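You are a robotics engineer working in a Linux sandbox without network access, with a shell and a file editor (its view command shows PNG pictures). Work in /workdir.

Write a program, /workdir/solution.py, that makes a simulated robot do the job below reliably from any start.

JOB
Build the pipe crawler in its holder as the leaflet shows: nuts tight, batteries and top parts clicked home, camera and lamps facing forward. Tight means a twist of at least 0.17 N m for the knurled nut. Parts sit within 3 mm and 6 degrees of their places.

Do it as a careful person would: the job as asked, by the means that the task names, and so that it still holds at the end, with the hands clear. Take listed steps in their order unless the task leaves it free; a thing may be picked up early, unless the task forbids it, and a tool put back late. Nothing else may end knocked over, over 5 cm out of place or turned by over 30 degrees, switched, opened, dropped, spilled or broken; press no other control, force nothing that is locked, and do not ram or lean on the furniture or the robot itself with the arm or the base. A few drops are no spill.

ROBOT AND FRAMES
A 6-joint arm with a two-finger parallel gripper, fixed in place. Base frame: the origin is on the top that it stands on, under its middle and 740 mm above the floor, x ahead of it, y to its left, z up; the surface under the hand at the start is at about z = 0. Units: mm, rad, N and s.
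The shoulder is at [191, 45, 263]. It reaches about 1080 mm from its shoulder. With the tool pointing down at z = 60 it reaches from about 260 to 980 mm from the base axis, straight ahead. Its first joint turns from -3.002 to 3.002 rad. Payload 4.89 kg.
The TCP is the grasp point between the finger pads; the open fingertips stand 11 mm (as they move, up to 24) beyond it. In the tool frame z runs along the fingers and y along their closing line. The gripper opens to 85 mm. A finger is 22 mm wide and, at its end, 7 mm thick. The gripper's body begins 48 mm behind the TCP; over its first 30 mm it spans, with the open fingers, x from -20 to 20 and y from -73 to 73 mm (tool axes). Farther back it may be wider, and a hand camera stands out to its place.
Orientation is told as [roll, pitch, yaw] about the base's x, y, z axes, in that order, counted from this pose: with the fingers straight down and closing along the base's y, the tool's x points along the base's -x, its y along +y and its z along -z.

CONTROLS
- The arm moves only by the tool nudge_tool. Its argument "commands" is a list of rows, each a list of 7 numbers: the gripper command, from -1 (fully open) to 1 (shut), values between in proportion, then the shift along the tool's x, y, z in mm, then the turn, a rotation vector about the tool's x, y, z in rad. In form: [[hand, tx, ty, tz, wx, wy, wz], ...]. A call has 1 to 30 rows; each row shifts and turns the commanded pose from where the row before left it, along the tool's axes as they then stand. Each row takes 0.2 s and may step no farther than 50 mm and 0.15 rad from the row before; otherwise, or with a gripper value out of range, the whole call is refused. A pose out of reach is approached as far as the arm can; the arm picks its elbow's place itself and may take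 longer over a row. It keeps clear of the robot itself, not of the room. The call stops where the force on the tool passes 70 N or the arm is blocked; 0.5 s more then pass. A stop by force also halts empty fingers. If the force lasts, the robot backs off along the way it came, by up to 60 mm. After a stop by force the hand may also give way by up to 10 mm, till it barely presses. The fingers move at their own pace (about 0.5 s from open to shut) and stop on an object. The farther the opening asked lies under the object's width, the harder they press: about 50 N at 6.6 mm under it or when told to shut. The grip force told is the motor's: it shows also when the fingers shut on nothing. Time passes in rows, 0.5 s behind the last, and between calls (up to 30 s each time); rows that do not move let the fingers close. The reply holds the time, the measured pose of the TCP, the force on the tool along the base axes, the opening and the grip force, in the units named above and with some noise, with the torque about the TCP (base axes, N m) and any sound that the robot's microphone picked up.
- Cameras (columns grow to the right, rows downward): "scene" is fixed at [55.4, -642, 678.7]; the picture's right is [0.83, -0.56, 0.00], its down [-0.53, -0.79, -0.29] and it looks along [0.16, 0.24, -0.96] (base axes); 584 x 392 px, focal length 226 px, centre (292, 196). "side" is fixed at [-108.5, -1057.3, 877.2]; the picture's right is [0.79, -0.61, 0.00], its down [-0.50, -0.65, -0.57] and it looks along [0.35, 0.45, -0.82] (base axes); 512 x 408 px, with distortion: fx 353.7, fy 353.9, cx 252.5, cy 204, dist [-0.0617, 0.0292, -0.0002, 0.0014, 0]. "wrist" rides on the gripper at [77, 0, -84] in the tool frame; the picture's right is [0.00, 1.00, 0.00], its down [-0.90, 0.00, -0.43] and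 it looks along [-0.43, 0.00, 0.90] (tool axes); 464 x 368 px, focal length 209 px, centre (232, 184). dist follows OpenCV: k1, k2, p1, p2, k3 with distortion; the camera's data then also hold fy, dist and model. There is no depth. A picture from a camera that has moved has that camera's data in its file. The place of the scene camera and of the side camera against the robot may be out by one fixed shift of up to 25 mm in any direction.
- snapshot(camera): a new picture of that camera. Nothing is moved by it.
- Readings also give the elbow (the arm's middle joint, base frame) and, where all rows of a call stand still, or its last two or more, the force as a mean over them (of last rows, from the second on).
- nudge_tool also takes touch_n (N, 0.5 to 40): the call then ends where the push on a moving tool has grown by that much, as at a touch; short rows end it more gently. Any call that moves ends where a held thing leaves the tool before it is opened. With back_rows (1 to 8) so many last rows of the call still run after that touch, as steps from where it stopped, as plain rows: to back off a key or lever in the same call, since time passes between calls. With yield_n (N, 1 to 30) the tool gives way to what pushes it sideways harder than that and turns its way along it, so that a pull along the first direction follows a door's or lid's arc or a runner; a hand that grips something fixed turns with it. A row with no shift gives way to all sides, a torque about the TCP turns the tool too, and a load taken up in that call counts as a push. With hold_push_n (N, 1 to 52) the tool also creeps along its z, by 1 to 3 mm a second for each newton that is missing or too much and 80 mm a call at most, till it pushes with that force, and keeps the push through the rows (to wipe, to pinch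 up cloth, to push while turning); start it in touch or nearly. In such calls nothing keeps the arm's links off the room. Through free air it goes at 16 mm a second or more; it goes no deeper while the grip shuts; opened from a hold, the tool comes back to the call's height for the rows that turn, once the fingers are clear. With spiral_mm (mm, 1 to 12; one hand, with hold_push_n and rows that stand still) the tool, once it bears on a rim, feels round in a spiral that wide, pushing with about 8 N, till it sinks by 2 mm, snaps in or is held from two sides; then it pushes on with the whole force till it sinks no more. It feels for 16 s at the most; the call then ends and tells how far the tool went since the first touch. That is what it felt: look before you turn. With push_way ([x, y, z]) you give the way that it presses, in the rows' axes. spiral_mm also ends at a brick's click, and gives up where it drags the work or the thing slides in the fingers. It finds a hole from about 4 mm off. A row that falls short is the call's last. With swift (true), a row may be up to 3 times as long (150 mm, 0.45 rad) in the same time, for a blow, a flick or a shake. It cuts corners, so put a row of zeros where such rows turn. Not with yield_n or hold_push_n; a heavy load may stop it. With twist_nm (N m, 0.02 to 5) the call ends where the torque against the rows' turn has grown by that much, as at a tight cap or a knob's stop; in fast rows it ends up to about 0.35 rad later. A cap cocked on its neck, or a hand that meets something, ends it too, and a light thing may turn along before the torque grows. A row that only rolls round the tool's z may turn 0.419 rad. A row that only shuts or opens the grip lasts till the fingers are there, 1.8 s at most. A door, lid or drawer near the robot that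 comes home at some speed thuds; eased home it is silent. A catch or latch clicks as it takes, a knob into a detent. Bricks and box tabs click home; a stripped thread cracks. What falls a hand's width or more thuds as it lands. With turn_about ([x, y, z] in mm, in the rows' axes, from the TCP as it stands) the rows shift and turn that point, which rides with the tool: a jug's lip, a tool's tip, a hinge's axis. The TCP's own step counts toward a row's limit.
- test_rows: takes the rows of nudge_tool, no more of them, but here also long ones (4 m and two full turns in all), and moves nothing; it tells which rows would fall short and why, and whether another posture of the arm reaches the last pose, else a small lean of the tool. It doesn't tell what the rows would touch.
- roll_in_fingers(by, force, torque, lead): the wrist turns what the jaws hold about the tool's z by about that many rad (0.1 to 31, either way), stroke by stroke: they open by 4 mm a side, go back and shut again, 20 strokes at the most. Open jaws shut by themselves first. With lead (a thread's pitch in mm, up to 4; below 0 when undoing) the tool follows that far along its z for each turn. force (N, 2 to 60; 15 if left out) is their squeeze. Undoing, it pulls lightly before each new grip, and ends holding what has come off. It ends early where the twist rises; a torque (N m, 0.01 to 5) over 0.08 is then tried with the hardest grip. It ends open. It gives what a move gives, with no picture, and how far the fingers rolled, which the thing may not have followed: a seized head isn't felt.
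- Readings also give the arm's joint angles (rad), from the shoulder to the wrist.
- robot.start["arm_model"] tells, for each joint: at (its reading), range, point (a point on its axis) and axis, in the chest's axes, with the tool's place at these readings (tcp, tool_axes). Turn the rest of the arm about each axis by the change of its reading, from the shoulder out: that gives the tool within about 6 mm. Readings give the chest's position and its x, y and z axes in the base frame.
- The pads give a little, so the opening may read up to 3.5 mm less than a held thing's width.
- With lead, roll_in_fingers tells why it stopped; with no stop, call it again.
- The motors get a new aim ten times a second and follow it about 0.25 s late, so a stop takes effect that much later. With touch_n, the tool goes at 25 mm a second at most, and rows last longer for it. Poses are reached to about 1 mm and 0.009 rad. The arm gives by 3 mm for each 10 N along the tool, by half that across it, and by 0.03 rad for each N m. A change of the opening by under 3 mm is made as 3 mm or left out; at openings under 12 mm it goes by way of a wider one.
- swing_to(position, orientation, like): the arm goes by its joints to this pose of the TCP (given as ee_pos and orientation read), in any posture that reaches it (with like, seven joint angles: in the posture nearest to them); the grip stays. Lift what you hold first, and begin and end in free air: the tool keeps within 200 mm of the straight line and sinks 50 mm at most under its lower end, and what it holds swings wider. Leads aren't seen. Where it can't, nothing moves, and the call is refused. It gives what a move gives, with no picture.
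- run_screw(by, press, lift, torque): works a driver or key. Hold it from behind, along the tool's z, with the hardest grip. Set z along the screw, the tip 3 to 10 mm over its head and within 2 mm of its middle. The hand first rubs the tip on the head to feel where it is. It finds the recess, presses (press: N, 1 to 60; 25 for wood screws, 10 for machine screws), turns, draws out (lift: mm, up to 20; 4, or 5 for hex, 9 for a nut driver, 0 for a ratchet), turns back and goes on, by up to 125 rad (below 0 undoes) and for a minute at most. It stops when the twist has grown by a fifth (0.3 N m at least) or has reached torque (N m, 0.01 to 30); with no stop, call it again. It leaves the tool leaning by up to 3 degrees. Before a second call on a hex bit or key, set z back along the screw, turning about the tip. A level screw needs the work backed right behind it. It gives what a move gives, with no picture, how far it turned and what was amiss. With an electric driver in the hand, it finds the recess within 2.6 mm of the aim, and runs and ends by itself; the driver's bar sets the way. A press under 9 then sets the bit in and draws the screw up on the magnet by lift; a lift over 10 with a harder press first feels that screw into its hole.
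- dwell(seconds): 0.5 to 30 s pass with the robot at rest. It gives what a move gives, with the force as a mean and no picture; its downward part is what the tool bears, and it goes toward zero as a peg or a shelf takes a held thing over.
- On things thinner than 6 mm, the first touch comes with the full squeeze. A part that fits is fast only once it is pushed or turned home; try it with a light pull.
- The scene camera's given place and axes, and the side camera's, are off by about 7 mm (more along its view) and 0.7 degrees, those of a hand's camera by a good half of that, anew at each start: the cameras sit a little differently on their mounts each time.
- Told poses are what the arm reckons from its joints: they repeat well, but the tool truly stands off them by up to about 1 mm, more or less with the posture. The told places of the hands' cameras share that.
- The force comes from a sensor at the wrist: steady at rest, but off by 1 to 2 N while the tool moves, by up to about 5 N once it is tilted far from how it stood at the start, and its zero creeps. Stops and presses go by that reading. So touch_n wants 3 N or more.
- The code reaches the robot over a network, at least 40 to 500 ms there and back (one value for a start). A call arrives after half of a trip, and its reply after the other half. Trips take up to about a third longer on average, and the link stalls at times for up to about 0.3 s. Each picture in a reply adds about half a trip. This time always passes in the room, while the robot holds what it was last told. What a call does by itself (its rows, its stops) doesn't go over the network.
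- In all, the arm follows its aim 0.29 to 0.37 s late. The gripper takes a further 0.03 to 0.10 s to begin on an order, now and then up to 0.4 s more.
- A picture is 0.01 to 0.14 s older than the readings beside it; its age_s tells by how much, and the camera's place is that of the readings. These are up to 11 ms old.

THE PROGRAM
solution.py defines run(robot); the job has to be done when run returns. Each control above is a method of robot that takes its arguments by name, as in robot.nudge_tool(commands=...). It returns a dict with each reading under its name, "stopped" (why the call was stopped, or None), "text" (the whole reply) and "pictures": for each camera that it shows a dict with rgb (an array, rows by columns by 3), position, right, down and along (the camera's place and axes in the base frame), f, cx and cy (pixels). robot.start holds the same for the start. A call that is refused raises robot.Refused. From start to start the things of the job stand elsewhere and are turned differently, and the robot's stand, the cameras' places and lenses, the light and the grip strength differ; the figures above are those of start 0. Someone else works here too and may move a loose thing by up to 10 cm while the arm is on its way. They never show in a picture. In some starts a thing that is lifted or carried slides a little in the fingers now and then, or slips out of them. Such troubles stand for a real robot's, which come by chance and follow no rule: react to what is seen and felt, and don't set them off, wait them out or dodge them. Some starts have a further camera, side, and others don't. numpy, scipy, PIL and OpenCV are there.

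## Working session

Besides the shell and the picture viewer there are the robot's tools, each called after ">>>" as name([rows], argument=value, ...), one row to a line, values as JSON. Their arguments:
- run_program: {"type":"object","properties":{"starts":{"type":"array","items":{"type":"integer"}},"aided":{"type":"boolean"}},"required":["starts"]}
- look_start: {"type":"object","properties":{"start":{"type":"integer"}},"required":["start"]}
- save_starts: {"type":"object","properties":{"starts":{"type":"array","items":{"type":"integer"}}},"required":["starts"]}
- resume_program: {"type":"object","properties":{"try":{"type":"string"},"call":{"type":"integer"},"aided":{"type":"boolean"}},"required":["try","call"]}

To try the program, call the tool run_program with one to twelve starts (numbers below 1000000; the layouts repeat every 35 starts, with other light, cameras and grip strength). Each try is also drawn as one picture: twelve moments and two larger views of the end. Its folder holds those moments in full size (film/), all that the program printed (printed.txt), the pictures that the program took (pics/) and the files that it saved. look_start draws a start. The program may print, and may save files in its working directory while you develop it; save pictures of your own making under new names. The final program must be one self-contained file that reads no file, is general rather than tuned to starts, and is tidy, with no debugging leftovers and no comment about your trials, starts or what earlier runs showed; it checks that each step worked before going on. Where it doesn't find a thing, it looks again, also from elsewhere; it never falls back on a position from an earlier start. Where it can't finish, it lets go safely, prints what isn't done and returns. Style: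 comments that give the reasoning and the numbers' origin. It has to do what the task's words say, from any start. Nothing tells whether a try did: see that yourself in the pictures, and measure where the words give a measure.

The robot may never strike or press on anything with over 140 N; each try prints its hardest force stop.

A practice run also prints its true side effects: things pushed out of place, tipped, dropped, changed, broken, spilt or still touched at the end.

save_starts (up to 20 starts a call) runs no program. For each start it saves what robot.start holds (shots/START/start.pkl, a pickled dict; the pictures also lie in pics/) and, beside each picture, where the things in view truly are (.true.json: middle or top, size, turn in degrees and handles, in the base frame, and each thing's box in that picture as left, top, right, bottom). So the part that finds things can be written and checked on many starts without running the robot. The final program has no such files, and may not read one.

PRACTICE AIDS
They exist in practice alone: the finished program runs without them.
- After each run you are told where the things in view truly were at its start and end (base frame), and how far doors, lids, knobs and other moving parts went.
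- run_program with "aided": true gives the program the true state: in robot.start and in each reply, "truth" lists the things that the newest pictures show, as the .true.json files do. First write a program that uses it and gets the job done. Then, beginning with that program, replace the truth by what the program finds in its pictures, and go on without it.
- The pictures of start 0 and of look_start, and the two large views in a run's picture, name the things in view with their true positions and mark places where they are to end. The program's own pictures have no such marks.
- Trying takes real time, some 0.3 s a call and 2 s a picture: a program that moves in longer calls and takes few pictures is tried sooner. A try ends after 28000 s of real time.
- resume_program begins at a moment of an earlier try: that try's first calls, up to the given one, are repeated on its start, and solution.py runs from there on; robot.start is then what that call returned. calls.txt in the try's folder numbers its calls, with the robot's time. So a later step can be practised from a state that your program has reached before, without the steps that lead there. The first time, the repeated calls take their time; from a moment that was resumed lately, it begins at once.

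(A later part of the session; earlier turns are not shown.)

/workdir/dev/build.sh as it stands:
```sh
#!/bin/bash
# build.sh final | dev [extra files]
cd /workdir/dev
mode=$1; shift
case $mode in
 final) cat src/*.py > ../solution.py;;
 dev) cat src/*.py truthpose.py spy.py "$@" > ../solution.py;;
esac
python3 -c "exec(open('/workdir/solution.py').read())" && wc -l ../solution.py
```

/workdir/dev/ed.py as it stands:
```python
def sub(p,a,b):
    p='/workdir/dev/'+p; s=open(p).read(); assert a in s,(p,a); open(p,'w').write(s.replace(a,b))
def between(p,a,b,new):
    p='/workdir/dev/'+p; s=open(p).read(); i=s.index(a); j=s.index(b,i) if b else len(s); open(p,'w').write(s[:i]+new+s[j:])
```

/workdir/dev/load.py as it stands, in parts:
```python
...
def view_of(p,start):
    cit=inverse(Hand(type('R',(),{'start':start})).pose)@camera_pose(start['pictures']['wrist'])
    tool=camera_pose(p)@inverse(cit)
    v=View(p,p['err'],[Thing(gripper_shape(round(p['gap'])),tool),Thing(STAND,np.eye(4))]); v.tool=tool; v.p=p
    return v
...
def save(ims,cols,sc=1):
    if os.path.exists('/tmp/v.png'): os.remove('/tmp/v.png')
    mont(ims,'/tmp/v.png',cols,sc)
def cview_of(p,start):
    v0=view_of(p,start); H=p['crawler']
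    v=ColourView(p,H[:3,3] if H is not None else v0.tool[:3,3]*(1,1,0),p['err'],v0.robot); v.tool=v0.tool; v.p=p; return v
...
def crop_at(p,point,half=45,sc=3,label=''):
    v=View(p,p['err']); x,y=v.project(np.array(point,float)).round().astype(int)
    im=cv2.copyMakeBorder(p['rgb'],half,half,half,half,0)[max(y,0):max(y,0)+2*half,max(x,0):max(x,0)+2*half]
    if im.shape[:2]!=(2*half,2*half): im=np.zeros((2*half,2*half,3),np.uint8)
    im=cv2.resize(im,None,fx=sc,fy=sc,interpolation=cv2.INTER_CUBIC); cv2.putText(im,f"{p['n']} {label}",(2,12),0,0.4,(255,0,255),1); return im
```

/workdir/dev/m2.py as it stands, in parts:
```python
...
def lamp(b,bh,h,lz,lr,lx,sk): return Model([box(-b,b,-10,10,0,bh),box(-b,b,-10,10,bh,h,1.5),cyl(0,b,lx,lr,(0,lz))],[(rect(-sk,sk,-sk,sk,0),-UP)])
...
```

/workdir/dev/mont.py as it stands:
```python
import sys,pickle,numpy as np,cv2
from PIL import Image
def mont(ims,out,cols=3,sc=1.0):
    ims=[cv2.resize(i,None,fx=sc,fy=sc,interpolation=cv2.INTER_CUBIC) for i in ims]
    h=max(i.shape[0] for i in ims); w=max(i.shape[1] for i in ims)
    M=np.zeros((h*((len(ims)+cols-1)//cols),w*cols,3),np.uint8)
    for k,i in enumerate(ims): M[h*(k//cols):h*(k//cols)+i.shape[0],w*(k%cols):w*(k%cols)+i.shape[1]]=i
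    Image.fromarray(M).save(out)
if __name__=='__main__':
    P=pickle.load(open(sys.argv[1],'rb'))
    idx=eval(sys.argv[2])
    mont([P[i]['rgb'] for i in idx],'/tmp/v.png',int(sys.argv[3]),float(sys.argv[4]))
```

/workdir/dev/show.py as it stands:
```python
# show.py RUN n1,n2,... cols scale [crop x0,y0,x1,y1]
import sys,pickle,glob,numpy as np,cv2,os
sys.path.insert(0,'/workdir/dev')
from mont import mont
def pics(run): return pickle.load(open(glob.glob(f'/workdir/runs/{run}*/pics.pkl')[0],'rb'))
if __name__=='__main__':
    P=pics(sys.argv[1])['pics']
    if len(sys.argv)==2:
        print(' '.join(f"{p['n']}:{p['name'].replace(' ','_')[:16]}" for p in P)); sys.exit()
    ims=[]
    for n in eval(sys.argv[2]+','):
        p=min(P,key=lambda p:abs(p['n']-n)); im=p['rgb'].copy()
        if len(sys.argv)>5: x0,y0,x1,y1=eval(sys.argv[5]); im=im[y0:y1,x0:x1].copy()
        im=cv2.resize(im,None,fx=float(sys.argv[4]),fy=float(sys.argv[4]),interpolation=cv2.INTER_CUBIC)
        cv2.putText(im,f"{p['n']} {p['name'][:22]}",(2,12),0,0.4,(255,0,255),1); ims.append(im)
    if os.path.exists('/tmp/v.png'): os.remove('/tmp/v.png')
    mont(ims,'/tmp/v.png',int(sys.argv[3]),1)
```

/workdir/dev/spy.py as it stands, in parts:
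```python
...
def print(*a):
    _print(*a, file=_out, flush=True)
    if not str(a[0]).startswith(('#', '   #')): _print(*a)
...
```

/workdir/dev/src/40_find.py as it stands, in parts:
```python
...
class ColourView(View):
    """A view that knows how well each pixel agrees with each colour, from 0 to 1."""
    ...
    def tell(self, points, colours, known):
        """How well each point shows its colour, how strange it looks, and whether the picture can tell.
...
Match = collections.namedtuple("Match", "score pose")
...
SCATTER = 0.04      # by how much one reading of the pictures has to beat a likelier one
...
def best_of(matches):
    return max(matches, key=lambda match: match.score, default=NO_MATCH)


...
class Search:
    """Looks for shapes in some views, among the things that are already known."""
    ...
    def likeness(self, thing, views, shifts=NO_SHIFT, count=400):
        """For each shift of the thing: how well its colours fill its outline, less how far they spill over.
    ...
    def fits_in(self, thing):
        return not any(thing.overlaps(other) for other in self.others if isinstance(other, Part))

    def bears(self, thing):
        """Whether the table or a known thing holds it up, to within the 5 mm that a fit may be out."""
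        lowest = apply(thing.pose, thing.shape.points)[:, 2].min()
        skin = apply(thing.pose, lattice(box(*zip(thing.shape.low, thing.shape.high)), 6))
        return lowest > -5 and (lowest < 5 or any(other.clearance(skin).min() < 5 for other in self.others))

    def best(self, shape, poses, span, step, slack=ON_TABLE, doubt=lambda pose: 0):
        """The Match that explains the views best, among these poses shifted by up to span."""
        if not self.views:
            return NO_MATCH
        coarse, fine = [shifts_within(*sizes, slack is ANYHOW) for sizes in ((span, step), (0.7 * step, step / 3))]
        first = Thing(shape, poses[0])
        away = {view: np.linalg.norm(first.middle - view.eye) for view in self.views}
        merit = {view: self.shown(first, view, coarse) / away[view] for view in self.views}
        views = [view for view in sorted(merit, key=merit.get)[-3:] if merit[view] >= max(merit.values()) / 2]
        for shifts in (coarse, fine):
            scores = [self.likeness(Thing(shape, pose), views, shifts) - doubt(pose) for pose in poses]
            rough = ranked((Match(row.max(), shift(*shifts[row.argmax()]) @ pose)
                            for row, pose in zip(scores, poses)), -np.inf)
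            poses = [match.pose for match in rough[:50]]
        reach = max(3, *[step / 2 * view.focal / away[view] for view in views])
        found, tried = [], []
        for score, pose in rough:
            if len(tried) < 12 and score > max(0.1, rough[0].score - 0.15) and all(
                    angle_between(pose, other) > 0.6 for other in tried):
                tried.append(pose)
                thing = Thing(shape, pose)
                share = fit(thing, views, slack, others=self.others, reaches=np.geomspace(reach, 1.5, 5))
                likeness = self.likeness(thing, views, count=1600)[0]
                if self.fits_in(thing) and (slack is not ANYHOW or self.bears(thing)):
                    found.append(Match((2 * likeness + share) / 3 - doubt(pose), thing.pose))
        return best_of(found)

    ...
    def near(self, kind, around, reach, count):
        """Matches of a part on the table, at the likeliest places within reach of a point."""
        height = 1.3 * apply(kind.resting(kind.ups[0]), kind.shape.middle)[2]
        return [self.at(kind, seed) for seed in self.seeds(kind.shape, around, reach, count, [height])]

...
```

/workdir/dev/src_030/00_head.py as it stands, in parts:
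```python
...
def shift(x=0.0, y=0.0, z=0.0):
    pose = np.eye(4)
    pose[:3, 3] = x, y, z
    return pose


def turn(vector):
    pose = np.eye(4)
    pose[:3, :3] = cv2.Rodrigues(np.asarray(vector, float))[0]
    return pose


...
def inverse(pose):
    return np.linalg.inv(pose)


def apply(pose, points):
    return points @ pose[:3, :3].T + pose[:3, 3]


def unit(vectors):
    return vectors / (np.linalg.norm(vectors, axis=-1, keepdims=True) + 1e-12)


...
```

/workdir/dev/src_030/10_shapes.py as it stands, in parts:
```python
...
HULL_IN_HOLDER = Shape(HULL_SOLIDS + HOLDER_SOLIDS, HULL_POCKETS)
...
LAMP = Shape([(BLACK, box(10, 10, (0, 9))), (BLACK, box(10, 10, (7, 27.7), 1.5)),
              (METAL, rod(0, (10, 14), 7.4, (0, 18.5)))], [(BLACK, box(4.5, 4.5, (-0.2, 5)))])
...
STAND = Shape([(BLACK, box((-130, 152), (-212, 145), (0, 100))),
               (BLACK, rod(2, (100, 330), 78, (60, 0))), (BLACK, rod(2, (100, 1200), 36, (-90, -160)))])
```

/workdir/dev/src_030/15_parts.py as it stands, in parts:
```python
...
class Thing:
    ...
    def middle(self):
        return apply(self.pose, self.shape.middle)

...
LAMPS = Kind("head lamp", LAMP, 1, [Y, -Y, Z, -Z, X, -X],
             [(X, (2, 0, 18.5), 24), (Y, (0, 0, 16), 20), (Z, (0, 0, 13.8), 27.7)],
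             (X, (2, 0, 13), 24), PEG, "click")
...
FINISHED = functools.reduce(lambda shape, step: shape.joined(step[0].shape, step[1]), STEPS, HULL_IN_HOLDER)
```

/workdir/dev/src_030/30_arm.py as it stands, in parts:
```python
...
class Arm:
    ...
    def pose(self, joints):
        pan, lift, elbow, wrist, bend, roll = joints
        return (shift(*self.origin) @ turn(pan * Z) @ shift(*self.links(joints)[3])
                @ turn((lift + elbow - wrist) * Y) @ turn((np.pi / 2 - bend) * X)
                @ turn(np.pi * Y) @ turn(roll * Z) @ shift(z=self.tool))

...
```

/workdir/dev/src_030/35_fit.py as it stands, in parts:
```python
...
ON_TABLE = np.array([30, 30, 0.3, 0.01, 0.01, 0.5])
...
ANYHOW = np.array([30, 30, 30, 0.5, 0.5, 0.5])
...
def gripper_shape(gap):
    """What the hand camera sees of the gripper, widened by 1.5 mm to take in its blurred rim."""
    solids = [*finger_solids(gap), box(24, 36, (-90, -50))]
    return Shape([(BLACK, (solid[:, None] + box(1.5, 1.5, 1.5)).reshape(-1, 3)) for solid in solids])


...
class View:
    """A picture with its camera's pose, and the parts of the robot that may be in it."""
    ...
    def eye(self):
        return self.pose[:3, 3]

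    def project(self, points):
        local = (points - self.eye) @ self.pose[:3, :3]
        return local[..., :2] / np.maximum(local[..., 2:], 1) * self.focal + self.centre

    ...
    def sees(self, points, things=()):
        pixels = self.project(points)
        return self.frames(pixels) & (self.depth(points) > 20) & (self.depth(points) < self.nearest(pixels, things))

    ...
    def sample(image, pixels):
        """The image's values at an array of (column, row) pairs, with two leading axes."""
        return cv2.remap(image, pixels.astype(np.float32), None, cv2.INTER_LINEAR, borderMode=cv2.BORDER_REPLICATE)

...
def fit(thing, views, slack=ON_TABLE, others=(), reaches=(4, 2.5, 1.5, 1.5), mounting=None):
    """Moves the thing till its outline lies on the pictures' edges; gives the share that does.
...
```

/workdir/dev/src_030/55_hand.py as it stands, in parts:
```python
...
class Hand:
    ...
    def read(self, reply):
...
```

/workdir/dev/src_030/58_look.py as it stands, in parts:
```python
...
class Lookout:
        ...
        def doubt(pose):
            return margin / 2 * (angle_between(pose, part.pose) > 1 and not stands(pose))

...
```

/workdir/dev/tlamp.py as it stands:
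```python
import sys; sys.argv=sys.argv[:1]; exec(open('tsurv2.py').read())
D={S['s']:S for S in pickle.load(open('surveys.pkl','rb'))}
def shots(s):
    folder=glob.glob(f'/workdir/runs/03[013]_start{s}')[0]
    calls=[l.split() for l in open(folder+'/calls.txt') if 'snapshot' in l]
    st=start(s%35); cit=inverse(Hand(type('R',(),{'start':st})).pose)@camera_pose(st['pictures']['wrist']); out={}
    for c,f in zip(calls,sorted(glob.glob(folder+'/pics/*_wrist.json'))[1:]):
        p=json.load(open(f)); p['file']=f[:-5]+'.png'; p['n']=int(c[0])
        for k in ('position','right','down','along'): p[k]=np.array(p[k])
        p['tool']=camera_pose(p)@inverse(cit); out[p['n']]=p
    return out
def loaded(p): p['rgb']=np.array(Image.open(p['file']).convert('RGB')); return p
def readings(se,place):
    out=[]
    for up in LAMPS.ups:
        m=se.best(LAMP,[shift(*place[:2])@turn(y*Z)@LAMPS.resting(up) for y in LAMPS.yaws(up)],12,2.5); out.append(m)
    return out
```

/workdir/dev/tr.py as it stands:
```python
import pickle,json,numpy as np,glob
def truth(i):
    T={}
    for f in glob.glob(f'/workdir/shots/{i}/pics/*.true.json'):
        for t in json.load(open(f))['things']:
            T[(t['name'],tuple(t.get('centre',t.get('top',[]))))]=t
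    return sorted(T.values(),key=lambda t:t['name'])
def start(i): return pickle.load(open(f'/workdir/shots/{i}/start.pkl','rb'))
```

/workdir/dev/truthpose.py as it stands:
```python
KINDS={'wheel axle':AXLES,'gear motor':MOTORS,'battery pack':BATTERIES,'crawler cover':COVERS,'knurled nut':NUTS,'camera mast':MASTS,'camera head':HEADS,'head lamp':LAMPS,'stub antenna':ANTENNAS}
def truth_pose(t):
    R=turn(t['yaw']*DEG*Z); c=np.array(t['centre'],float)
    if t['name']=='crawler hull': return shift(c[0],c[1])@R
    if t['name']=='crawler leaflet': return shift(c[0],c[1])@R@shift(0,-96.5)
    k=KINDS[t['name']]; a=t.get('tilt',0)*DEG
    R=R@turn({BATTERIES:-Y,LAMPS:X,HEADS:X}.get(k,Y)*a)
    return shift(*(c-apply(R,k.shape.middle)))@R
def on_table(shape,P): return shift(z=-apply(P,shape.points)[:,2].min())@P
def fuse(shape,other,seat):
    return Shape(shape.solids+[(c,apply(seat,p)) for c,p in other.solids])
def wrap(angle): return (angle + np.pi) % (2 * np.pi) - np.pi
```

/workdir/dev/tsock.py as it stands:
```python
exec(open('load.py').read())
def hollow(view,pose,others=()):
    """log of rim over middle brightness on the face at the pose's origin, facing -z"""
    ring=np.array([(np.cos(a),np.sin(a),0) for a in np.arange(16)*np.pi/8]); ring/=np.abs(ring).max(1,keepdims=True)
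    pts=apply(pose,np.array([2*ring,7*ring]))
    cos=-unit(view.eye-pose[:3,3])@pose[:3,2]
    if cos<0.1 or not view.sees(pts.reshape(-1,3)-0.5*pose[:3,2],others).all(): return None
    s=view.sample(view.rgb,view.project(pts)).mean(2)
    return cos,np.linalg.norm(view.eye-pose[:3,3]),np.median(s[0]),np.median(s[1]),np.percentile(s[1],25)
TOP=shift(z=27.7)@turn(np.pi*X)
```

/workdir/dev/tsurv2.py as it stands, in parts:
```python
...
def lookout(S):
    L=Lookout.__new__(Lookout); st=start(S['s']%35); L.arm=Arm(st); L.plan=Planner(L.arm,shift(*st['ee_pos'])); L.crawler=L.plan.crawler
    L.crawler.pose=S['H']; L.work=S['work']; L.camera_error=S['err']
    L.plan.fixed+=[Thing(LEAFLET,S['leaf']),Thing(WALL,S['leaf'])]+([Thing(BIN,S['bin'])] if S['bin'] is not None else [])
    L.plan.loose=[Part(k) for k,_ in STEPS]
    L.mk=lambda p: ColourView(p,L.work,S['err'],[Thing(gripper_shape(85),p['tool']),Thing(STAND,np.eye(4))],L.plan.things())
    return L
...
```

```bash
cd /workdir/dev; ./py <<'EOF'
import sys; sys.argv=sys.argv[:1]
exec(open('tsurv2.py').read()); exec(open('tsock.py').read().split('\n',1)[1])
rows=[]
for S in pickle.load(open('surveys.pkl','rb')):
    views=[View(p,S['err'],[Thing(gripper_shape(85),p['tool']),Thing(STAND,np.eye(4))]) for sw in S['sweeps'] for p in sw]
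    others=[Thing(HULL_IN_HOLDER,S['H'])]+[Thing(KINDS[t['name']].shape,truth_pose(t)) for t in S['T'] if t['name'] in KINDS and t['name']!='head lamp']
    for t in S['T']:
        if t['name']!='head lamp': continue
        th=Thing(LAMP,truth_pose(t)); vs=[v for v in views if v.sees(th.middle[None],others)[0]]
        vs=sorted(vs,key=lambda v:np.linalg.norm(v.eye-th.middle))[:3]
        if not vs: continue
        sh=fit(th,vs,others=others)
        if sh<0.45: continue
        for v in vs:
            for nm,P in (('foot',th.pose),('top',th.pose@TOP)):
                h=hollow(v,P,others)
                if h: rows.append((nm,S['s'],sh,*h))
for nm in ('foot','top'):
    R=np.array([r[2:] for r in rows if r[0]==nm]); print(nm,len(R)); px=9*R[:,1]*209/R[:,2]
    for lo,hi in ((0,1),(1,1.5),(1.5,2),(2,2.5),(2.5,3),(3,9)):
        k=(px>lo)&(px<=hi)
        if k.any(): print(lo,k.sum(),'med',np.percentile(np.log((R[k,4]+3)/(R[k,3]+3)),[0,5,25,50,75,95,100]))
EOF
```

```text
foot 69
0 8 med [0.07 0.09 0.25 0.36 0.58 0.61 0.62]
1 16 med [0.26 0.29 0.43 0.57 0.96 1.23 1.34]
1.5 13 med [0.19 0.25 0.39 0.81 1.07 1.45 1.76]
2 7 med [0.36 0.36 0.4  0.46 0.77 1.15 1.23]
2.5 16 med [0.28 0.34 0.67 0.94 1.24 1.67 1.69]
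3 9 med [0.47 0.48 0.75 0.98 1.5  1.56 1.57]
top 64
0 15 med [0.01 0.02 0.04 0.11 0.18 0.24 0.26]
1 8 med [-0.02  0.01  0.07  0.19  0.23  0.34  0.35]
1.5 9 med [-0.06 -0.03  0.05  0.19  0.33  1.    1.13]
2 13 med [-0.07 -0.07  0.07  0.28  0.54  0.97  1.09]
2.5 15 med [-0.06  0.01  0.08  0.18  0.39  0.66  0.78]
3 4 med [-0.06 -0.04  0.06  0.1   0.11  0.12  0.12]
```

```bash
cd /workdir/dev; cat > tsock2.py <<'EOF'
import sys; sys.argv=sys.argv[:1]
exec(open('tsurv2.py').read())
cases=[]
def small(v,th):
    return v
for S in pickle.load(open('surveys.pkl','rb')):
    views=[View(p,S['err'],[Thing(gripper_shape(85),p['tool']),Thing(STAND,np.eye(4))]) for sw in S['sweeps'] for p in sw]
    others=[Thing(HULL_IN_HOLDER,S['H'])]+[Thing(KINDS[t['name']].shape,truth_pose(t)) for t in S['T'] if t['name'] in KINDS and t['name']!='head lamp']
    for t in S['T']:
        if t['name']!='head lamp': continue
        th=Thing(LAMP,truth_pose(t)); vs=[v for v in views if v.sees(th.middle[None],others)[0]]
        vs=sorted(vs,key=lambda v:np.linalg.norm(v.eye-th.middle))[:3]
        if vs and fit(th,vs,others=others)>0.45: cases+=[('far',S['s'],v,th.pose) for v in vs]
for r in ('016','024','026','028','029','035'):
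    for f in sorted(glob.glob(f'/workdir/runs/{r}_start*/pics.pkl')):
        D=pickle.load(open(f,'rb'))
        for p in D['pics']:
            if p['name']!='locate head lamp' or not p.get('truth'): continue
            v=view_of(p,D['start'])
            for t in p['truth']:
                if t['name']!='head lamp' or t.get('tilt',0) not in (0,90) or t['centre'][2]>20: continue
                th=Thing(LAMP,truth_pose(t))
                if np.linalg.norm(th.middle-v.eye)>260 or not v.sees(th.middle[None])[0]: continue
                fit(th,[v]); cases.append(('near',f.split('/')[3],v,th.pose))
TOP=shift(z=27.7)@turn(np.pi*X)
square=np.array([(np.cos(a),np.sin(a),0) for a in np.arange(16)*np.pi/8]); square/=np.abs(square).max(1,keepdims=True)
out=[]
for kind,s,v,pose in cases:
    for nm,P in (('foot',pose),('top',pose@TOP)):
        ahead=P[:3,3]-v.eye; px=9*(unit(ahead)@P[:3,2])*v.focal/np.linalg.norm(ahead)
        pts=apply(P,square*np.arange(0,9.1,0.5)[:,None,None])
        if px>0.5 and v.sees(pts[14]).all(): out.append((kind,s,nm,px,v.sample(v.rgb,v.project(pts)).mean(2)))
pickle.dump(out,open('/tmp/sock2.pkl','wb'))
EOF
./py < tsock2.py; ./py <<'EOF'
import pickle,numpy as np
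np.set_printoptions(suppress=True,precision=2,linewidth=170)
O=pickle.load(open('/tmp/sock2.pkl','rb'))
for rim,q in ((7,25),(6.5,25),(6,25),(6.5,10),(6.5,0)):
    print('rim',rim,'q',q)
    for lo,hi in ((1,2),(2,3),(3,99)):
        line=f'  px {lo}-{hi}'
        for nm in ('foot','top'):
            r=[np.log((np.percentile(s[int(rim*2)],q)+3)/(np.median(s[4])+3)) for k,_,n,px,s in O if n==nm and lo<px<=hi]
            line+=f' {nm} {len(r)} {np.percentile(r,[0,5,25,50] if nm=="foot" else [50,75,95,100])}'
        print(line)
EOF
```

```text
rim 7 q 25
  px 1-2 foot 32 [-0.12 -0.06  0.19  0.33] top 25 [-0.07  0.04  0.14  0.16]
  px 2-3 foot 33 [-0.11  0.01  0.37  0.6 ] top 39 [-0.02  0.11  0.21  0.25]
  px 3-99 foot 21 [0.08 0.34 0.78 0.97] top 189 [-0.06 -0.02  0.    0.03]
rim 6.5 q 25
  px 1-2 foot 32 [-0.12 -0.07  0.13  0.31] top 25 [-0.05  0.01  0.13  0.13]
  px 2-3 foot 33 [-0.14  0.05  0.34  0.57] top 39 [-0.02  0.07  0.13  0.16]
  px 3-99 foot 21 [0.16 0.37 0.73 0.98] top 189 [-0.06 -0.02  0.    0.04]
rim 6 q 25
  px 1-2 foot 32 [-0.17 -0.08  0.11  0.26] top 25 [-0.05  0.01  0.11  0.14]
  px 2-3 foot 33 [-0.12  0.04  0.3   0.57] top 39 [-0.02  0.05  0.11  0.12]
  px 3-99 foot 21 [0.24 0.37 0.73 0.97] top 189 [-0.05 -0.02  0.    0.04]
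rim 6.5 q 10
  px 1-2 foot 32 [-0.62 -0.22  0.01  0.2 ] top 25 [-0.11 -0.07 -0.01  0.1 ]
  px 2-3 foot 33 [-0.32 -0.24  0.23  0.46] top 39 [-0.07 -0.02  0.03  0.07]
  px 3-99 foot 21 [-0.04  0.27  0.63  0.88] top 189 [-0.09 -0.04 -0.02  0.01]
rim 6.5 q 0
  px 1-2 foot 32 [-1.63 -0.38 -0.13  0.13] top 25 [-0.16 -0.11 -0.06 -0.04]
  px 2-3 foot 33 [-0.7  -0.39  0.13  0.36] top 39 [-0.14 -0.11 -0.04  0.02]
  px 3-99 foot 21 [-0.13  0.17  0.45  0.71] top 189 [-0.13 -0.06 -0.03 -0.  ]
```

```bash
cd /workdir/dev; ./py <<'EOF'
exec(open('ed.py').read())
sub('src/40_find.py','''    def best(self, shape, poses, span, step, slack=ON_TABLE, doubt=lambda pose: 0):''','''    def wrong_end(self, lamp, views):
        """The share of the lamp's end faces in sight that show its socket where it isn't, or none where it is.

        Black on black, the socket adds nothing to the likeness. But in a face that looks 7 pixels wide
        or more it is at least a sixth darker than most of its rim, while the top is even to a twentieth.
        """
        square = np.array([(x, y, 0) for x in range(-2, 3) for y in range(-2, 3) if 2 in (abs(x), abs(y))]) / 2
        wrong = []
        for view, (level, outward) in itertools.product(views, ((-0.5, -Z), (LAMP.high[2] + 0.5, Z))):
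            points = apply(lamp.pose, np.array([2 * square, 6.5 * square]) + level * Z)
            back = view.eye - points.mean((0, 1))
            width = 2 * LAMP.high[1] * view.focal * (lamp.pose[:3, :3] @ outward) @ back / (back @ back)
            if width > 7 and view.sees(points[1], self.others).all():
                middle, rim = view.sample(view.rgb, view.project(points)).mean(2) + 3       # 3 damps the grain
                wrong.append((np.percentile(rim, 25) > 1.1 * np.median(middle)) != (level < 0))
        return np.mean(wrong or 0)

    def best(self, shape, poses, span, step, slack=ON_TABLE, doubt=lambda pose: 0):''')
sub('src/40_find.py','''                likeness = self.likeness(thing, views, count=1600)[0]
                if self.fits_in(thing) and (slack is not ANYHOW or self.bears(thing)):
                    found.append(Match((2 * likeness + share) / 3 - doubt(pose), thing.pose))''','''                score = (2 * self.likeness(thing, views, count=1600)[0] + share) / 3 - doubt(pose)
                if shape is LAMP:
                    score -= 3 * SCATTER * self.wrong_end(thing, views)
                if self.fits_in(thing) and (slack is not ANYHOW or self.bears(thing)):
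                    found.append(Match(score, thing.pose))''')
EOF
cat > tsock3.py <<'EOF'
exec(open('load.py').read())
import multiprocessing as mp
def one(f):
    D=pickle.load(open(f,'rb')); out=[]
    for p in D['pics']:
        if p['name']!='locate head lamp' or not p.get('truth'): continue
        v=cview_of(p,D['start']); aim=apply(v.tool,np.array([0,0,85]))
        ts=[t for t in p['truth'] if t['name']=='head lamp' and np.linalg.norm(t['centre']-aim)<60 and t.get('tilt',0) in (0,90) and t['centre'][2]<20]
        if not ts: continue
        t=ts[0]; th=Thing(LAMP,truth_pose(t)); se=Search([v],[]); fit(th,[v])
        fl=Thing(LAMP,th.pose@shift(z=27.7)@turn(np.pi*X)); fit(fl,[v])
        ms=[se.best(LAMP,[x.pose],6,2) for x in (th,fl)]
        if any(m.pose is None for m in ms): continue
        w=[se.wrong_end(Thing(LAMP,m.pose),[v]) for m in ms]
        out.append((f.split('/')[3],p['n'],t.get('tilt',0),ms[0].score+.12*w[0],ms[1].score+.12*w[1],*w))
    return out
with mp.Pool() as pool:
    R=sum(pool.map(one,[f for r in ('016','024','026','028','029','035') for f in sorted(glob.glob(f'/workdir/runs/{r}_start*/pics.pkl'))]),[])
pickle.dump(R,open('/tmp/sock3.pkl','wb'))
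for tilt in (0,90):
    A=np.array([r[3:] for r in R if r[2]==tilt]); print('tilt',tilt,len(A),'lead before',np.percentile(A[:,0]-A[:,1],[0,5,25,50]),'true penalised',(A[:,2]>0).sum(),'flip penalised',(A[:,3]>0).sum(),
      'lead after',np.percentile(A[:,0]-A[:,1]-.12*(A[:,2]-A[:,3]),[0,5,25,50]))
print([r for r in R if r[5]>0])
EOF
time ./py < tsock3.py
```

```text
tilt 0 88 lead before [0.05 0.06 0.07 0.08] true penalised 0 flip penalised 88 lead after [0.17 0.18 0.19 0.2 ]
tilt 90 122 lead before [-0.03  0.01  0.07  0.09] true penalised 1 flip penalised 86 lead after [-0.03  0.02  0.11  0.2 ]
[('028_start376', 574, 90, np.float64(0.48978728297984436), np.float64(0.4153608086051073), np.float64(1.0), np.float64(1.0))]
real	0m33.041s
user	0m53.020s
sys	0m4.226s
```

```bash
cd /workdir/dev; ./py <<'EOF'
exec(open('tlamp.py').read())
S=D[414]; P=shots(414); L=lookout(S)
for n,p in list(P.items())[-22:]:
    v=ColourView(loaded(p),S['work'],S['err'],[Thing(gripper_shape(85),p['tool']),Thing(STAND,np.eye(4))],[])
    aim=apply(p['tool'],np.array([0,0,85.]))
    if aim[2]>45: continue
    se=Search([v],[Thing(FINISHED,S['H'])])
    m=best_of(se.near(LAMPS,aim*(1,1,0),60,1))
    if m.score>0.45:
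        print(n,aim.round(),'score %.2f'%m.score,'up',m.pose[2,:3].round(1),[ '%.2f'%r.score for r in readings(se,apply(m.pose,LAMP.middle))])
EOF
```

```text
422 [ 740. -372.   37.] score 0.64 up [-0.  0.  1.] ['0.55', '0.56', '0.67', '0.51', '0.54', '0.58']
434 [ 849. -633.   40.] score 0.68 up [ 0.  1. -0.] ['0.68', '0.62', '0.61', '0.45', '0.52', '0.60']
436 [ 851. -631.   40.] score 0.67 up [-0.  1.  0.] ['0.67', '0.64', '0.61', '0.45', '0.52', '0.60']
447 [ 708. -424.   37.] score 0.67 up [ 0. -0. -1.] ['0.54', '0.62', '0.56', '0.70', '0.50', '0.58']
481 [ 712. -422.   34.] score 0.73 up [-0.  1. -0.] ['0.73', '0.66', '0.60', '0.72', '0.50', '0.68']
492 [ 749. -353.   40.] score 0.70 up [-0.  1.  0.] ['0.71', '0.66', '0.64', '0.49', '0.63', '0.64']
503 [ 754. -343.   38.] score 0.64 up [-0.  0.  1.] ['0.55', '0.54', '0.67', '0.52', '0.54', '0.57']
```

```bash
cd /workdir/dev; ./py <<'EOF'
exec(open('ed.py').read())
between('src/40_find.py','    def wrong_end(','    def best(','''    def socket_shows(self, lamp, views):
        """1 if the views show a socket in the lamp's foot, -1 if they show none there, 0 if they can't tell.

        Black on black, it adds nothing to the likeness. But where the foot looks 7 pixels wide or more,
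        the socket is a sixth darker than most of its rim, while the other faces are even to a twentieth.
        """
        square = np.array([(x, y, 0) for x in range(-2, 3) for y in range(-2, 3) if 2 in (abs(x), abs(y))]) / 2
        points, votes = apply(lamp.pose, np.array([2 * square, 6.5 * square])), []
        for view in views:
            ahead = lamp.pose[:3, 3] - view.eye
            width = 2 * LAMP.high[1] * view.focal * (ahead @ lamp.pose[:3, 2]) / (ahead @ ahead)
            if width > 7 and view.sees(points[1], self.others).all():
                middle, rim = view.sample(view.rgb, view.project(points)).mean(2) + 3       # 3 damps the grain
                votes.append(np.sign(np.percentile(rim, 25) - 1.1 * np.median(middle)))
        return np.mean(votes or 0)

''')
sub('src/40_find.py','score -= 3 * SCATTER * self.wrong_end(thing, views)','score += 3 * SCATTER * self.socket_shows(thing, views)')
s=open('tsock3.py').read().replace('se.wrong_end(','-se.socket_shows(').replace("(A[:,2]>0).sum(),'flip penalised',(A[:,3]>0).sum()","(A[:,2]>0).sum(),(A[:,2]<0).sum(),'flip penalised',(A[:,3]>0).sum(),(A[:,3]<0).sum()")
open('tsock3.py','w').write(s)
EOF
./py < tsock3.py; ./py <<'EOF'
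exec(open('tlamp.py').read())
S=D[414]; P=shots(414); L=lookout(S)
for n,p in list(P.items())[-22:]:
    v=ColourView(loaded(p),S['work'],S['err'],[Thing(gripper_shape(85),p['tool']),Thing(STAND,np.eye(4))],[])
    aim=apply(p['tool'],np.array([0,0,85.]))
    if aim[2]>45: continue
    se=Search([v],[Thing(FINISHED,S['H'])])
    m=best_of(se.near(LAMPS,aim*(1,1,0),60,1))
    if m.score>0.45:
        print(n,aim.round(),'score %.2f'%m.score,'up',m.pose[2,:3].round(1),[ '%.2f'%r.score for r in readings(se,apply(m.pose,LAMP.middle))])
EOF
```

```text
tilt 0 88 lead before [0.05 0.06 0.07 0.08] true penalised 0 0 flip penalised 88 0 lead after [0.17 0.18 0.19 0.2 ]
tilt 90 122 lead before [-0.03  0.01  0.07  0.09] true penalised 0 4 flip penalised 83 2 lead after [-0.07  0.01  0.11  0.2 ]
[]
422 [ 740. -372.   37.] score 0.64 up [-0.  0.  1.] ['0.55', '0.56', '0.67', '0.51', '0.54', '0.58']
434 [ 849. -633.   40.] score 0.80 up [ 0.  1. -0.] ['0.80', '0.74', '0.61', '0.45', '0.64', '0.72']
436 [ 851. -631.   40.] score 0.79 up [-0.  1.  0.] ['0.79', '0.76', '0.61', '0.45', '0.64', '0.72']
447 [ 708. -424.   37.] score 0.79 up [ 0. -0. -1.] ['0.54', '0.62', '0.68', '0.82', '0.50', '0.58']
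481 [ 712. -422.   34.] score 0.81 up [-0. -0. -1.] ['0.73', '0.67', '0.72', '0.84', '0.50', '0.68']
492 [ 749. -353.   40.] score 0.70 up [-0.  1.  0.] ['0.71', '0.66', '0.64', '0.49', '0.63', '0.64']
503 [ 754. -343.   38.] score 0.64 up [-0.  0.  1.] ['0.55', '0.54', '0.67', '0.52', '0.54', '0.57']
```

```bash
cd /workdir/dev; ./py <<'EOF'
exec(open('load.py').read())
R=pickle.load(open('/tmp/sock3.pkl','rb')); ims=[]
for r in R:
    if r[6]<0 or r[3]-r[4]<0:
        print(r[:3],np.round(r[3:],2))
        D=pickle.load(open(f'/workdir/runs/{r[0]}/pics.pkl','rb')); p=next(p for p in D['pics'] if p['n']==r[1]); v=view_of(p,D['start']); aim=apply(v.tool,np.array([0,0,85]))
        t=min([t for t in p['truth'] if t['name']=='head lamp'],key=lambda t:np.linalg.norm(t['centre']-aim))
        q=dict(p); q['rgb']=(255*(p['rgb']/255.)**0.55).astype(np.uint8)
        ims.append(crop_at(q,t['centre'],30,5,r[0][4:]))
save(ims,len(ims))
EOF
```

```text
('016_start194', 305, 90) [ 0.53  0.42 -0.   -1.  ]
('024_start332', 387, 90) [ 0.63  0.57 -0.   -1.  ]
('024_start337', 355, 90) [ 0.72  0.75 -0.   -0.  ]
('028_start376', 563, 90) [ 0.67  0.7  -0.   -0.  ]
('028_start378', 503, 90) [ 0.71  0.73 -0.   -0.  ]
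('028_start379', 470, 90) [ 0.56  0.56 -0.    1.  ]
```

View /tmp/v.png

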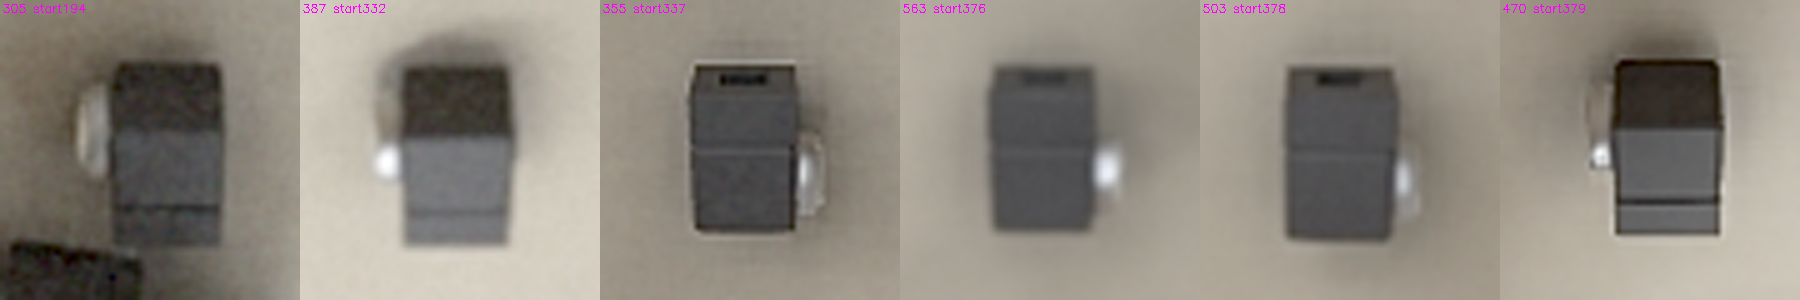

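```bash
cd /workdir/dev; cat > tsock4.py <<'EOF'
exec(open('load.py').read())
import multiprocessing as mp
square = np.array([(x, y, 0) for x in range(-2, 3) for y in range(-2, 3) if 2 in (abs(x), abs(y))]) / 2
def probe(pose,view):
    points=apply(pose,np.array([2*square,6.5*square])); ahead=pose[:3,3]-view.eye
    width=20*view.focal*(ahead@pose[:3,2])/(ahead@ahead)
    if width<1 or not view.sees(points[1]).all(): return None
    middle,rim=view.sample(view.rgb,view.project(points)).mean(2)
    return width,np.median(middle),np.percentile(rim,25),np.percentile(rim,10)
def one(f):
    D=pickle.load(open(f,'rb')); out=[]
    for p in D['pics']:
        if 'lamp' not in p['name'] or 'carry' in p['name'] or not p.get('truth'): continue
        v=None
        for t in p['truth']:
            if t['name']!='head lamp' or t.get('tilt',0) not in (0,90) or t['centre'][2]>20: continue
            v=v or cview_of(p,D['start']); th=Thing(LAMP,truth_pose(t))
            if np.linalg.norm(th.middle-v.eye)>330 or not v.sees(th.middle[None])[0] or fit(th,[v])<0.45: continue
            se=Search([v],[]); mid=shift(0,0,13.85)
            for k,turned in enumerate([turn(0*X),turn(np.pi*X),turn(np.pi*Y),turn(np.pi/2*X),turn(-np.pi/2*X),turn(np.pi/2*Y),turn(-np.pi/2*Y)]):
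                q=Thing(LAMP,on_table(LAMP,th.pose@mid@turned@inverse(mid))); sh=fit(q,[v]); h=probe(q.pose,v)
                if h: out.append((f.split('/')[3],p['n'],k,t.get('tilt',0),(2*se.likeness(q,[v])[0]+sh)/3,*h))
    return out
with mp.Pool() as pool:
    R=sum(pool.map(one,[f for r in ('016','024','026','028','029','035') for f in sorted(glob.glob(f'/workdir/runs/{r}_start*/pics.pkl'))]),[])
pickle.dump(R,open('/tmp/sock4.pkl','wb'))
EOF
./py < tsock4.py; ./py <<'EOF'
import pickle,numpy as np
np.set_printoptions(suppress=True,precision=2,linewidth=170)
R=pickle.load(open('/tmp/sock4.pkl','rb'))
A=np.array([r[2:] for r in R])
for damp in (3,6):
  for lo,hi in ((2,3.5),(3.5,5),(5,7),(7,99)):
    k=(A[:,3]>lo)&(A[:,3]<=hi); ratio=(A[:,5]+damp)/(A[:,4]+damp)
    t,f=k&(A[:,0]==0),k&(A[:,0]>0)&(A[:,2]>0.45)
    print(damp,lo,'true',t.sum(),np.percentile(ratio[t],[0,5,25,50]),'false',f.sum(),np.percentile(ratio[f],[50,95,99,100]))
ratio=(A[:,5]+3)/(A[:,4]+3)
for r,x in zip(R,ratio):
    if r[2]>0 and x>1.15 and r[4]>0.45 and r[5]>3.5: print(r[:4],np.round(r[4:],2),round(x,2))
EOF
```

```text
3 2 true 5 [0.99 1.02 1.13 1.22] false 24 [0.92 1.04 1.12 1.14]
3 3.5 true 3 [1.37 1.5  2.02 2.68] false 29 [0.85 1.01 1.02 1.02]
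3 5 true 14 [1.18 1.3  1.59 2.26] false 101 [0.62 0.98 1.03 1.16]
3 7 true 15 [0.46 1.6  2.54 2.74] false 516 [0.96 1.01 1.05 1.1 ]
6 2 true 5 [0.99 1.02 1.11 1.2 ] false 24 [0.93 1.04 1.11 1.13]
6 3.5 true 3 [1.31 1.41 1.84 2.37] false 29 [0.86 1.01 1.02 1.02]
6 5 true 14 [1.16 1.26 1.51 2.  ] false 101 [0.64 0.98 1.03 1.14]
6 7 true 15 [0.5  1.42 1.98 2.24] false 516 [0.96 1.01 1.04 1.09]
('028_start380', 398, 5, 90) [ 0.46  5.71 15.53 18.57 14.16] 1.16
```

```bash
cd /workdir/dev; ./py <<'EOF'
exec(open('ed.py').read())
between('src/40_find.py','    def socket_shows(','    def best(','''    def socket_shows(self, lamp, views):
        """1 if the views show a socket in the lamp's foot, -1 if they show none there, 0 if they can't tell.

        Black on black, it adds nothing to the likeness. But its rim is 1.3 times as bright or more,
        unless the foot looks under 7 pixels wide and blurs; the plain faces are even to within 1.15.
        """
        square = np.array([(x, y, 0) for x in range(-2, 3) for y in range(-2, 3) if 2 in (abs(x), abs(y))]) / 2
        points, votes = apply(lamp.pose, np.array([2 * square, 6.5 * square])), 0
        for view in views:
            ahead = lamp.pose[:3, 3] - view.eye
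            width = 2 * LAMP.high[1] * view.focal * (ahead @ lamp.pose[:3, 2]) / (ahead @ ahead)
            if width > 3 and view.sees(points[1], self.others).all():
                middle, rim = view.sample(view.rgb, view.project(points)).mean(2) + 3       # 3 damps the grain
                contrast = np.percentile(rim, 25) / np.median(middle)
                votes += int(contrast > 1.3) - int(contrast < 1.15 and width > 7)
        return np.sign(votes)

''')
EOF
./py < tsock3.py; ./py <<'EOF'
exec(open('tlamp.py').read())
S=D[414]; P=shots(414); L=lookout(S)
for n,p in list(P.items())[-22:]:
    v=ColourView(loaded(p),S['work'],S['err'],[Thing(gripper_shape(85),p['tool']),Thing(STAND,np.eye(4))],[])
    aim=apply(p['tool'],np.array([0,0,85.]))
    if aim[2]>45: continue
    se=Search([v],[Thing(FINISHED,S['H'])])
    m=best_of(se.near(LAMPS,aim*(1,1,0),60,1))
    if m.score>0.45:
        print(n,aim.round(),'score %.2f'%m.score,'up',m.pose[2,:3].round(1),[ '%.2f'%r.score for r in readings(se,apply(m.pose,LAMP.middle))])
EOF
```

```text
tilt 0 88 lead before [0.05 0.06 0.07 0.08] true penalised 0 0 flip penalised 88 0 lead after [0.17 0.18 0.19 0.2 ]
tilt 90 122 lead before [-0.03  0.01  0.07  0.09] true penalised 0 15 flip penalised 85 0 lead after [0.02 0.09 0.14 0.2 ]
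[]
422 [ 740. -372.   37.] score 0.64 up [-0.  0.  1.] ['0.55', '0.56', '0.67', '0.51', '0.57', '0.58']
434 [ 849. -633.   40.] score 0.80 up [ 0.  1. -0.] ['0.80', '0.74', '0.61', '0.45', '0.64', '0.72']
436 [ 851. -631.   40.] score 0.79 up [-0.  1.  0.] ['0.79', '0.76', '0.61', '0.45', '0.64', '0.72']
447 [ 708. -424.   37.] score 0.79 up [ 0. -0. -1.] ['0.54', '0.62', '0.68', '0.82', '0.50', '0.58']
481 [ 712. -422.   34.] score 0.81 up [-0. -0. -1.] ['0.73', '0.67', '0.72', '0.84', '0.50', '0.68']
492 [ 749. -353.   40.] score 0.70 up [-0.  1.  0.] ['0.71', '0.66', '0.64', '0.49', '0.63', '0.64']
503 [ 754. -343.   38.] score 0.64 up [-0.  0.  1.] ['0.55', '0.54', '0.67', '0.52', '0.57', '0.57']
```

```bash
cd /workdir/dev; ./py <<'EOF'
exec(open('ed.py').read())
sub('src/40_find.py','''                if shape is LAMP:
                    score +=''','''                if shape is LAMP:       # its lens alone hardly tells its ends apart; the socket overrules it
                    score +=''')
EOF
(OMP_NUM_THREADS=1 python3 tsurv2.py bench > surv_sock.txt 2>&1 &) ; sleep 570; cat surv_sock.txt | cut -c1-150
```

```text
400 views [7, 7] [[]] cpu 46
401 views [7] [[]] cpu 43
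402 views [7] [[]] cpu 53
403 views [8, 8] [[]] cpu 46
404 views [7] [[]] cpu 45
405 views [8, 8] [[]] cpu 51
406 views [7, 7] [[]] cpu 41
407 views [8] [[]] cpu 44
408 views [7] [[]] cpu 41
409 views [7, 7] [['pack:None'], []] cpu 54
410 views [8] [[]] cpu 43
411 views [7, 7] [['pack:None'], []] cpu 48
412 views [8] [[]] cpu 51
413 views [7] [[]] cpu 41
414 views [7] [[]] cpu 38
415 views [8] [[]] cpu 49
416 views [7, 7] [[]] cpu 46
417 views [7] [[]] cpu 44
418 views [7, 7] [['mast:None'], []] cpu 59
419 views [7] [[]] cpu 56
420 views [7] [[]] cpu 54
```

```bash
cd /workdir/dev; for i in $(seq 56); do pgrep -f "tsurv2.py bench" >/dev/null || break; sleep 10; done; tail -n +22 surv_sock.txt | cut -c1-150; ./build.sh final; rm -f log.txt ../log.txt; awk 'length>120' ../solution.py | wc -l; python3 -m pyflakes ../solution.py 2>&1 | head -3; md5sum ../solution.py
```

```text
421 views [7] [[]] cpu 52
422 views [8, 8] [['pack:None'], []] cpu 60
423 views [7] [[]] cpu 58
424 views [7, 7] [[]] cpu 42
425 views [8] [[]] cpu 55
426 views [6, 6] [['axle:None'], []] cpu 57
427 views [7, 7] [[]] cpu 53
428 views [8] [[]] cpu 54
429 views [7] [[]] cpu 50
430 views [8] [[]] cpu 55
431 views [7] [[]] cpu 50
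432 views [8] [[]] cpu 47
433 views [7, 7] [[]] cpu 58
434 views [7] [[]] cpu 53
435 views [7, 7] [[]] cpu 56
1933 ../solution.py
0
python3.13: No module named pyflakes
6dbd58d862a3cf629d0c2dca5fea6ac1  ../solution.py
```

```bash
cd /workdir; md5sum solution.py; cat dev/src/*.py | md5sum; ls runs | tail -3; pgrep -fa "tsurv2" | head; cp solution.py dev/final_036.py; rm -rf dev/src_036; cp -r dev/src dev/src_036
```

```text
6dbd58d862a3cf629d0c2dca5fea6ac1  solution.py
6dbd58d862a3cf629d0c2dca5fea6ac1  -
034_start420
035_start432
035_start433
```

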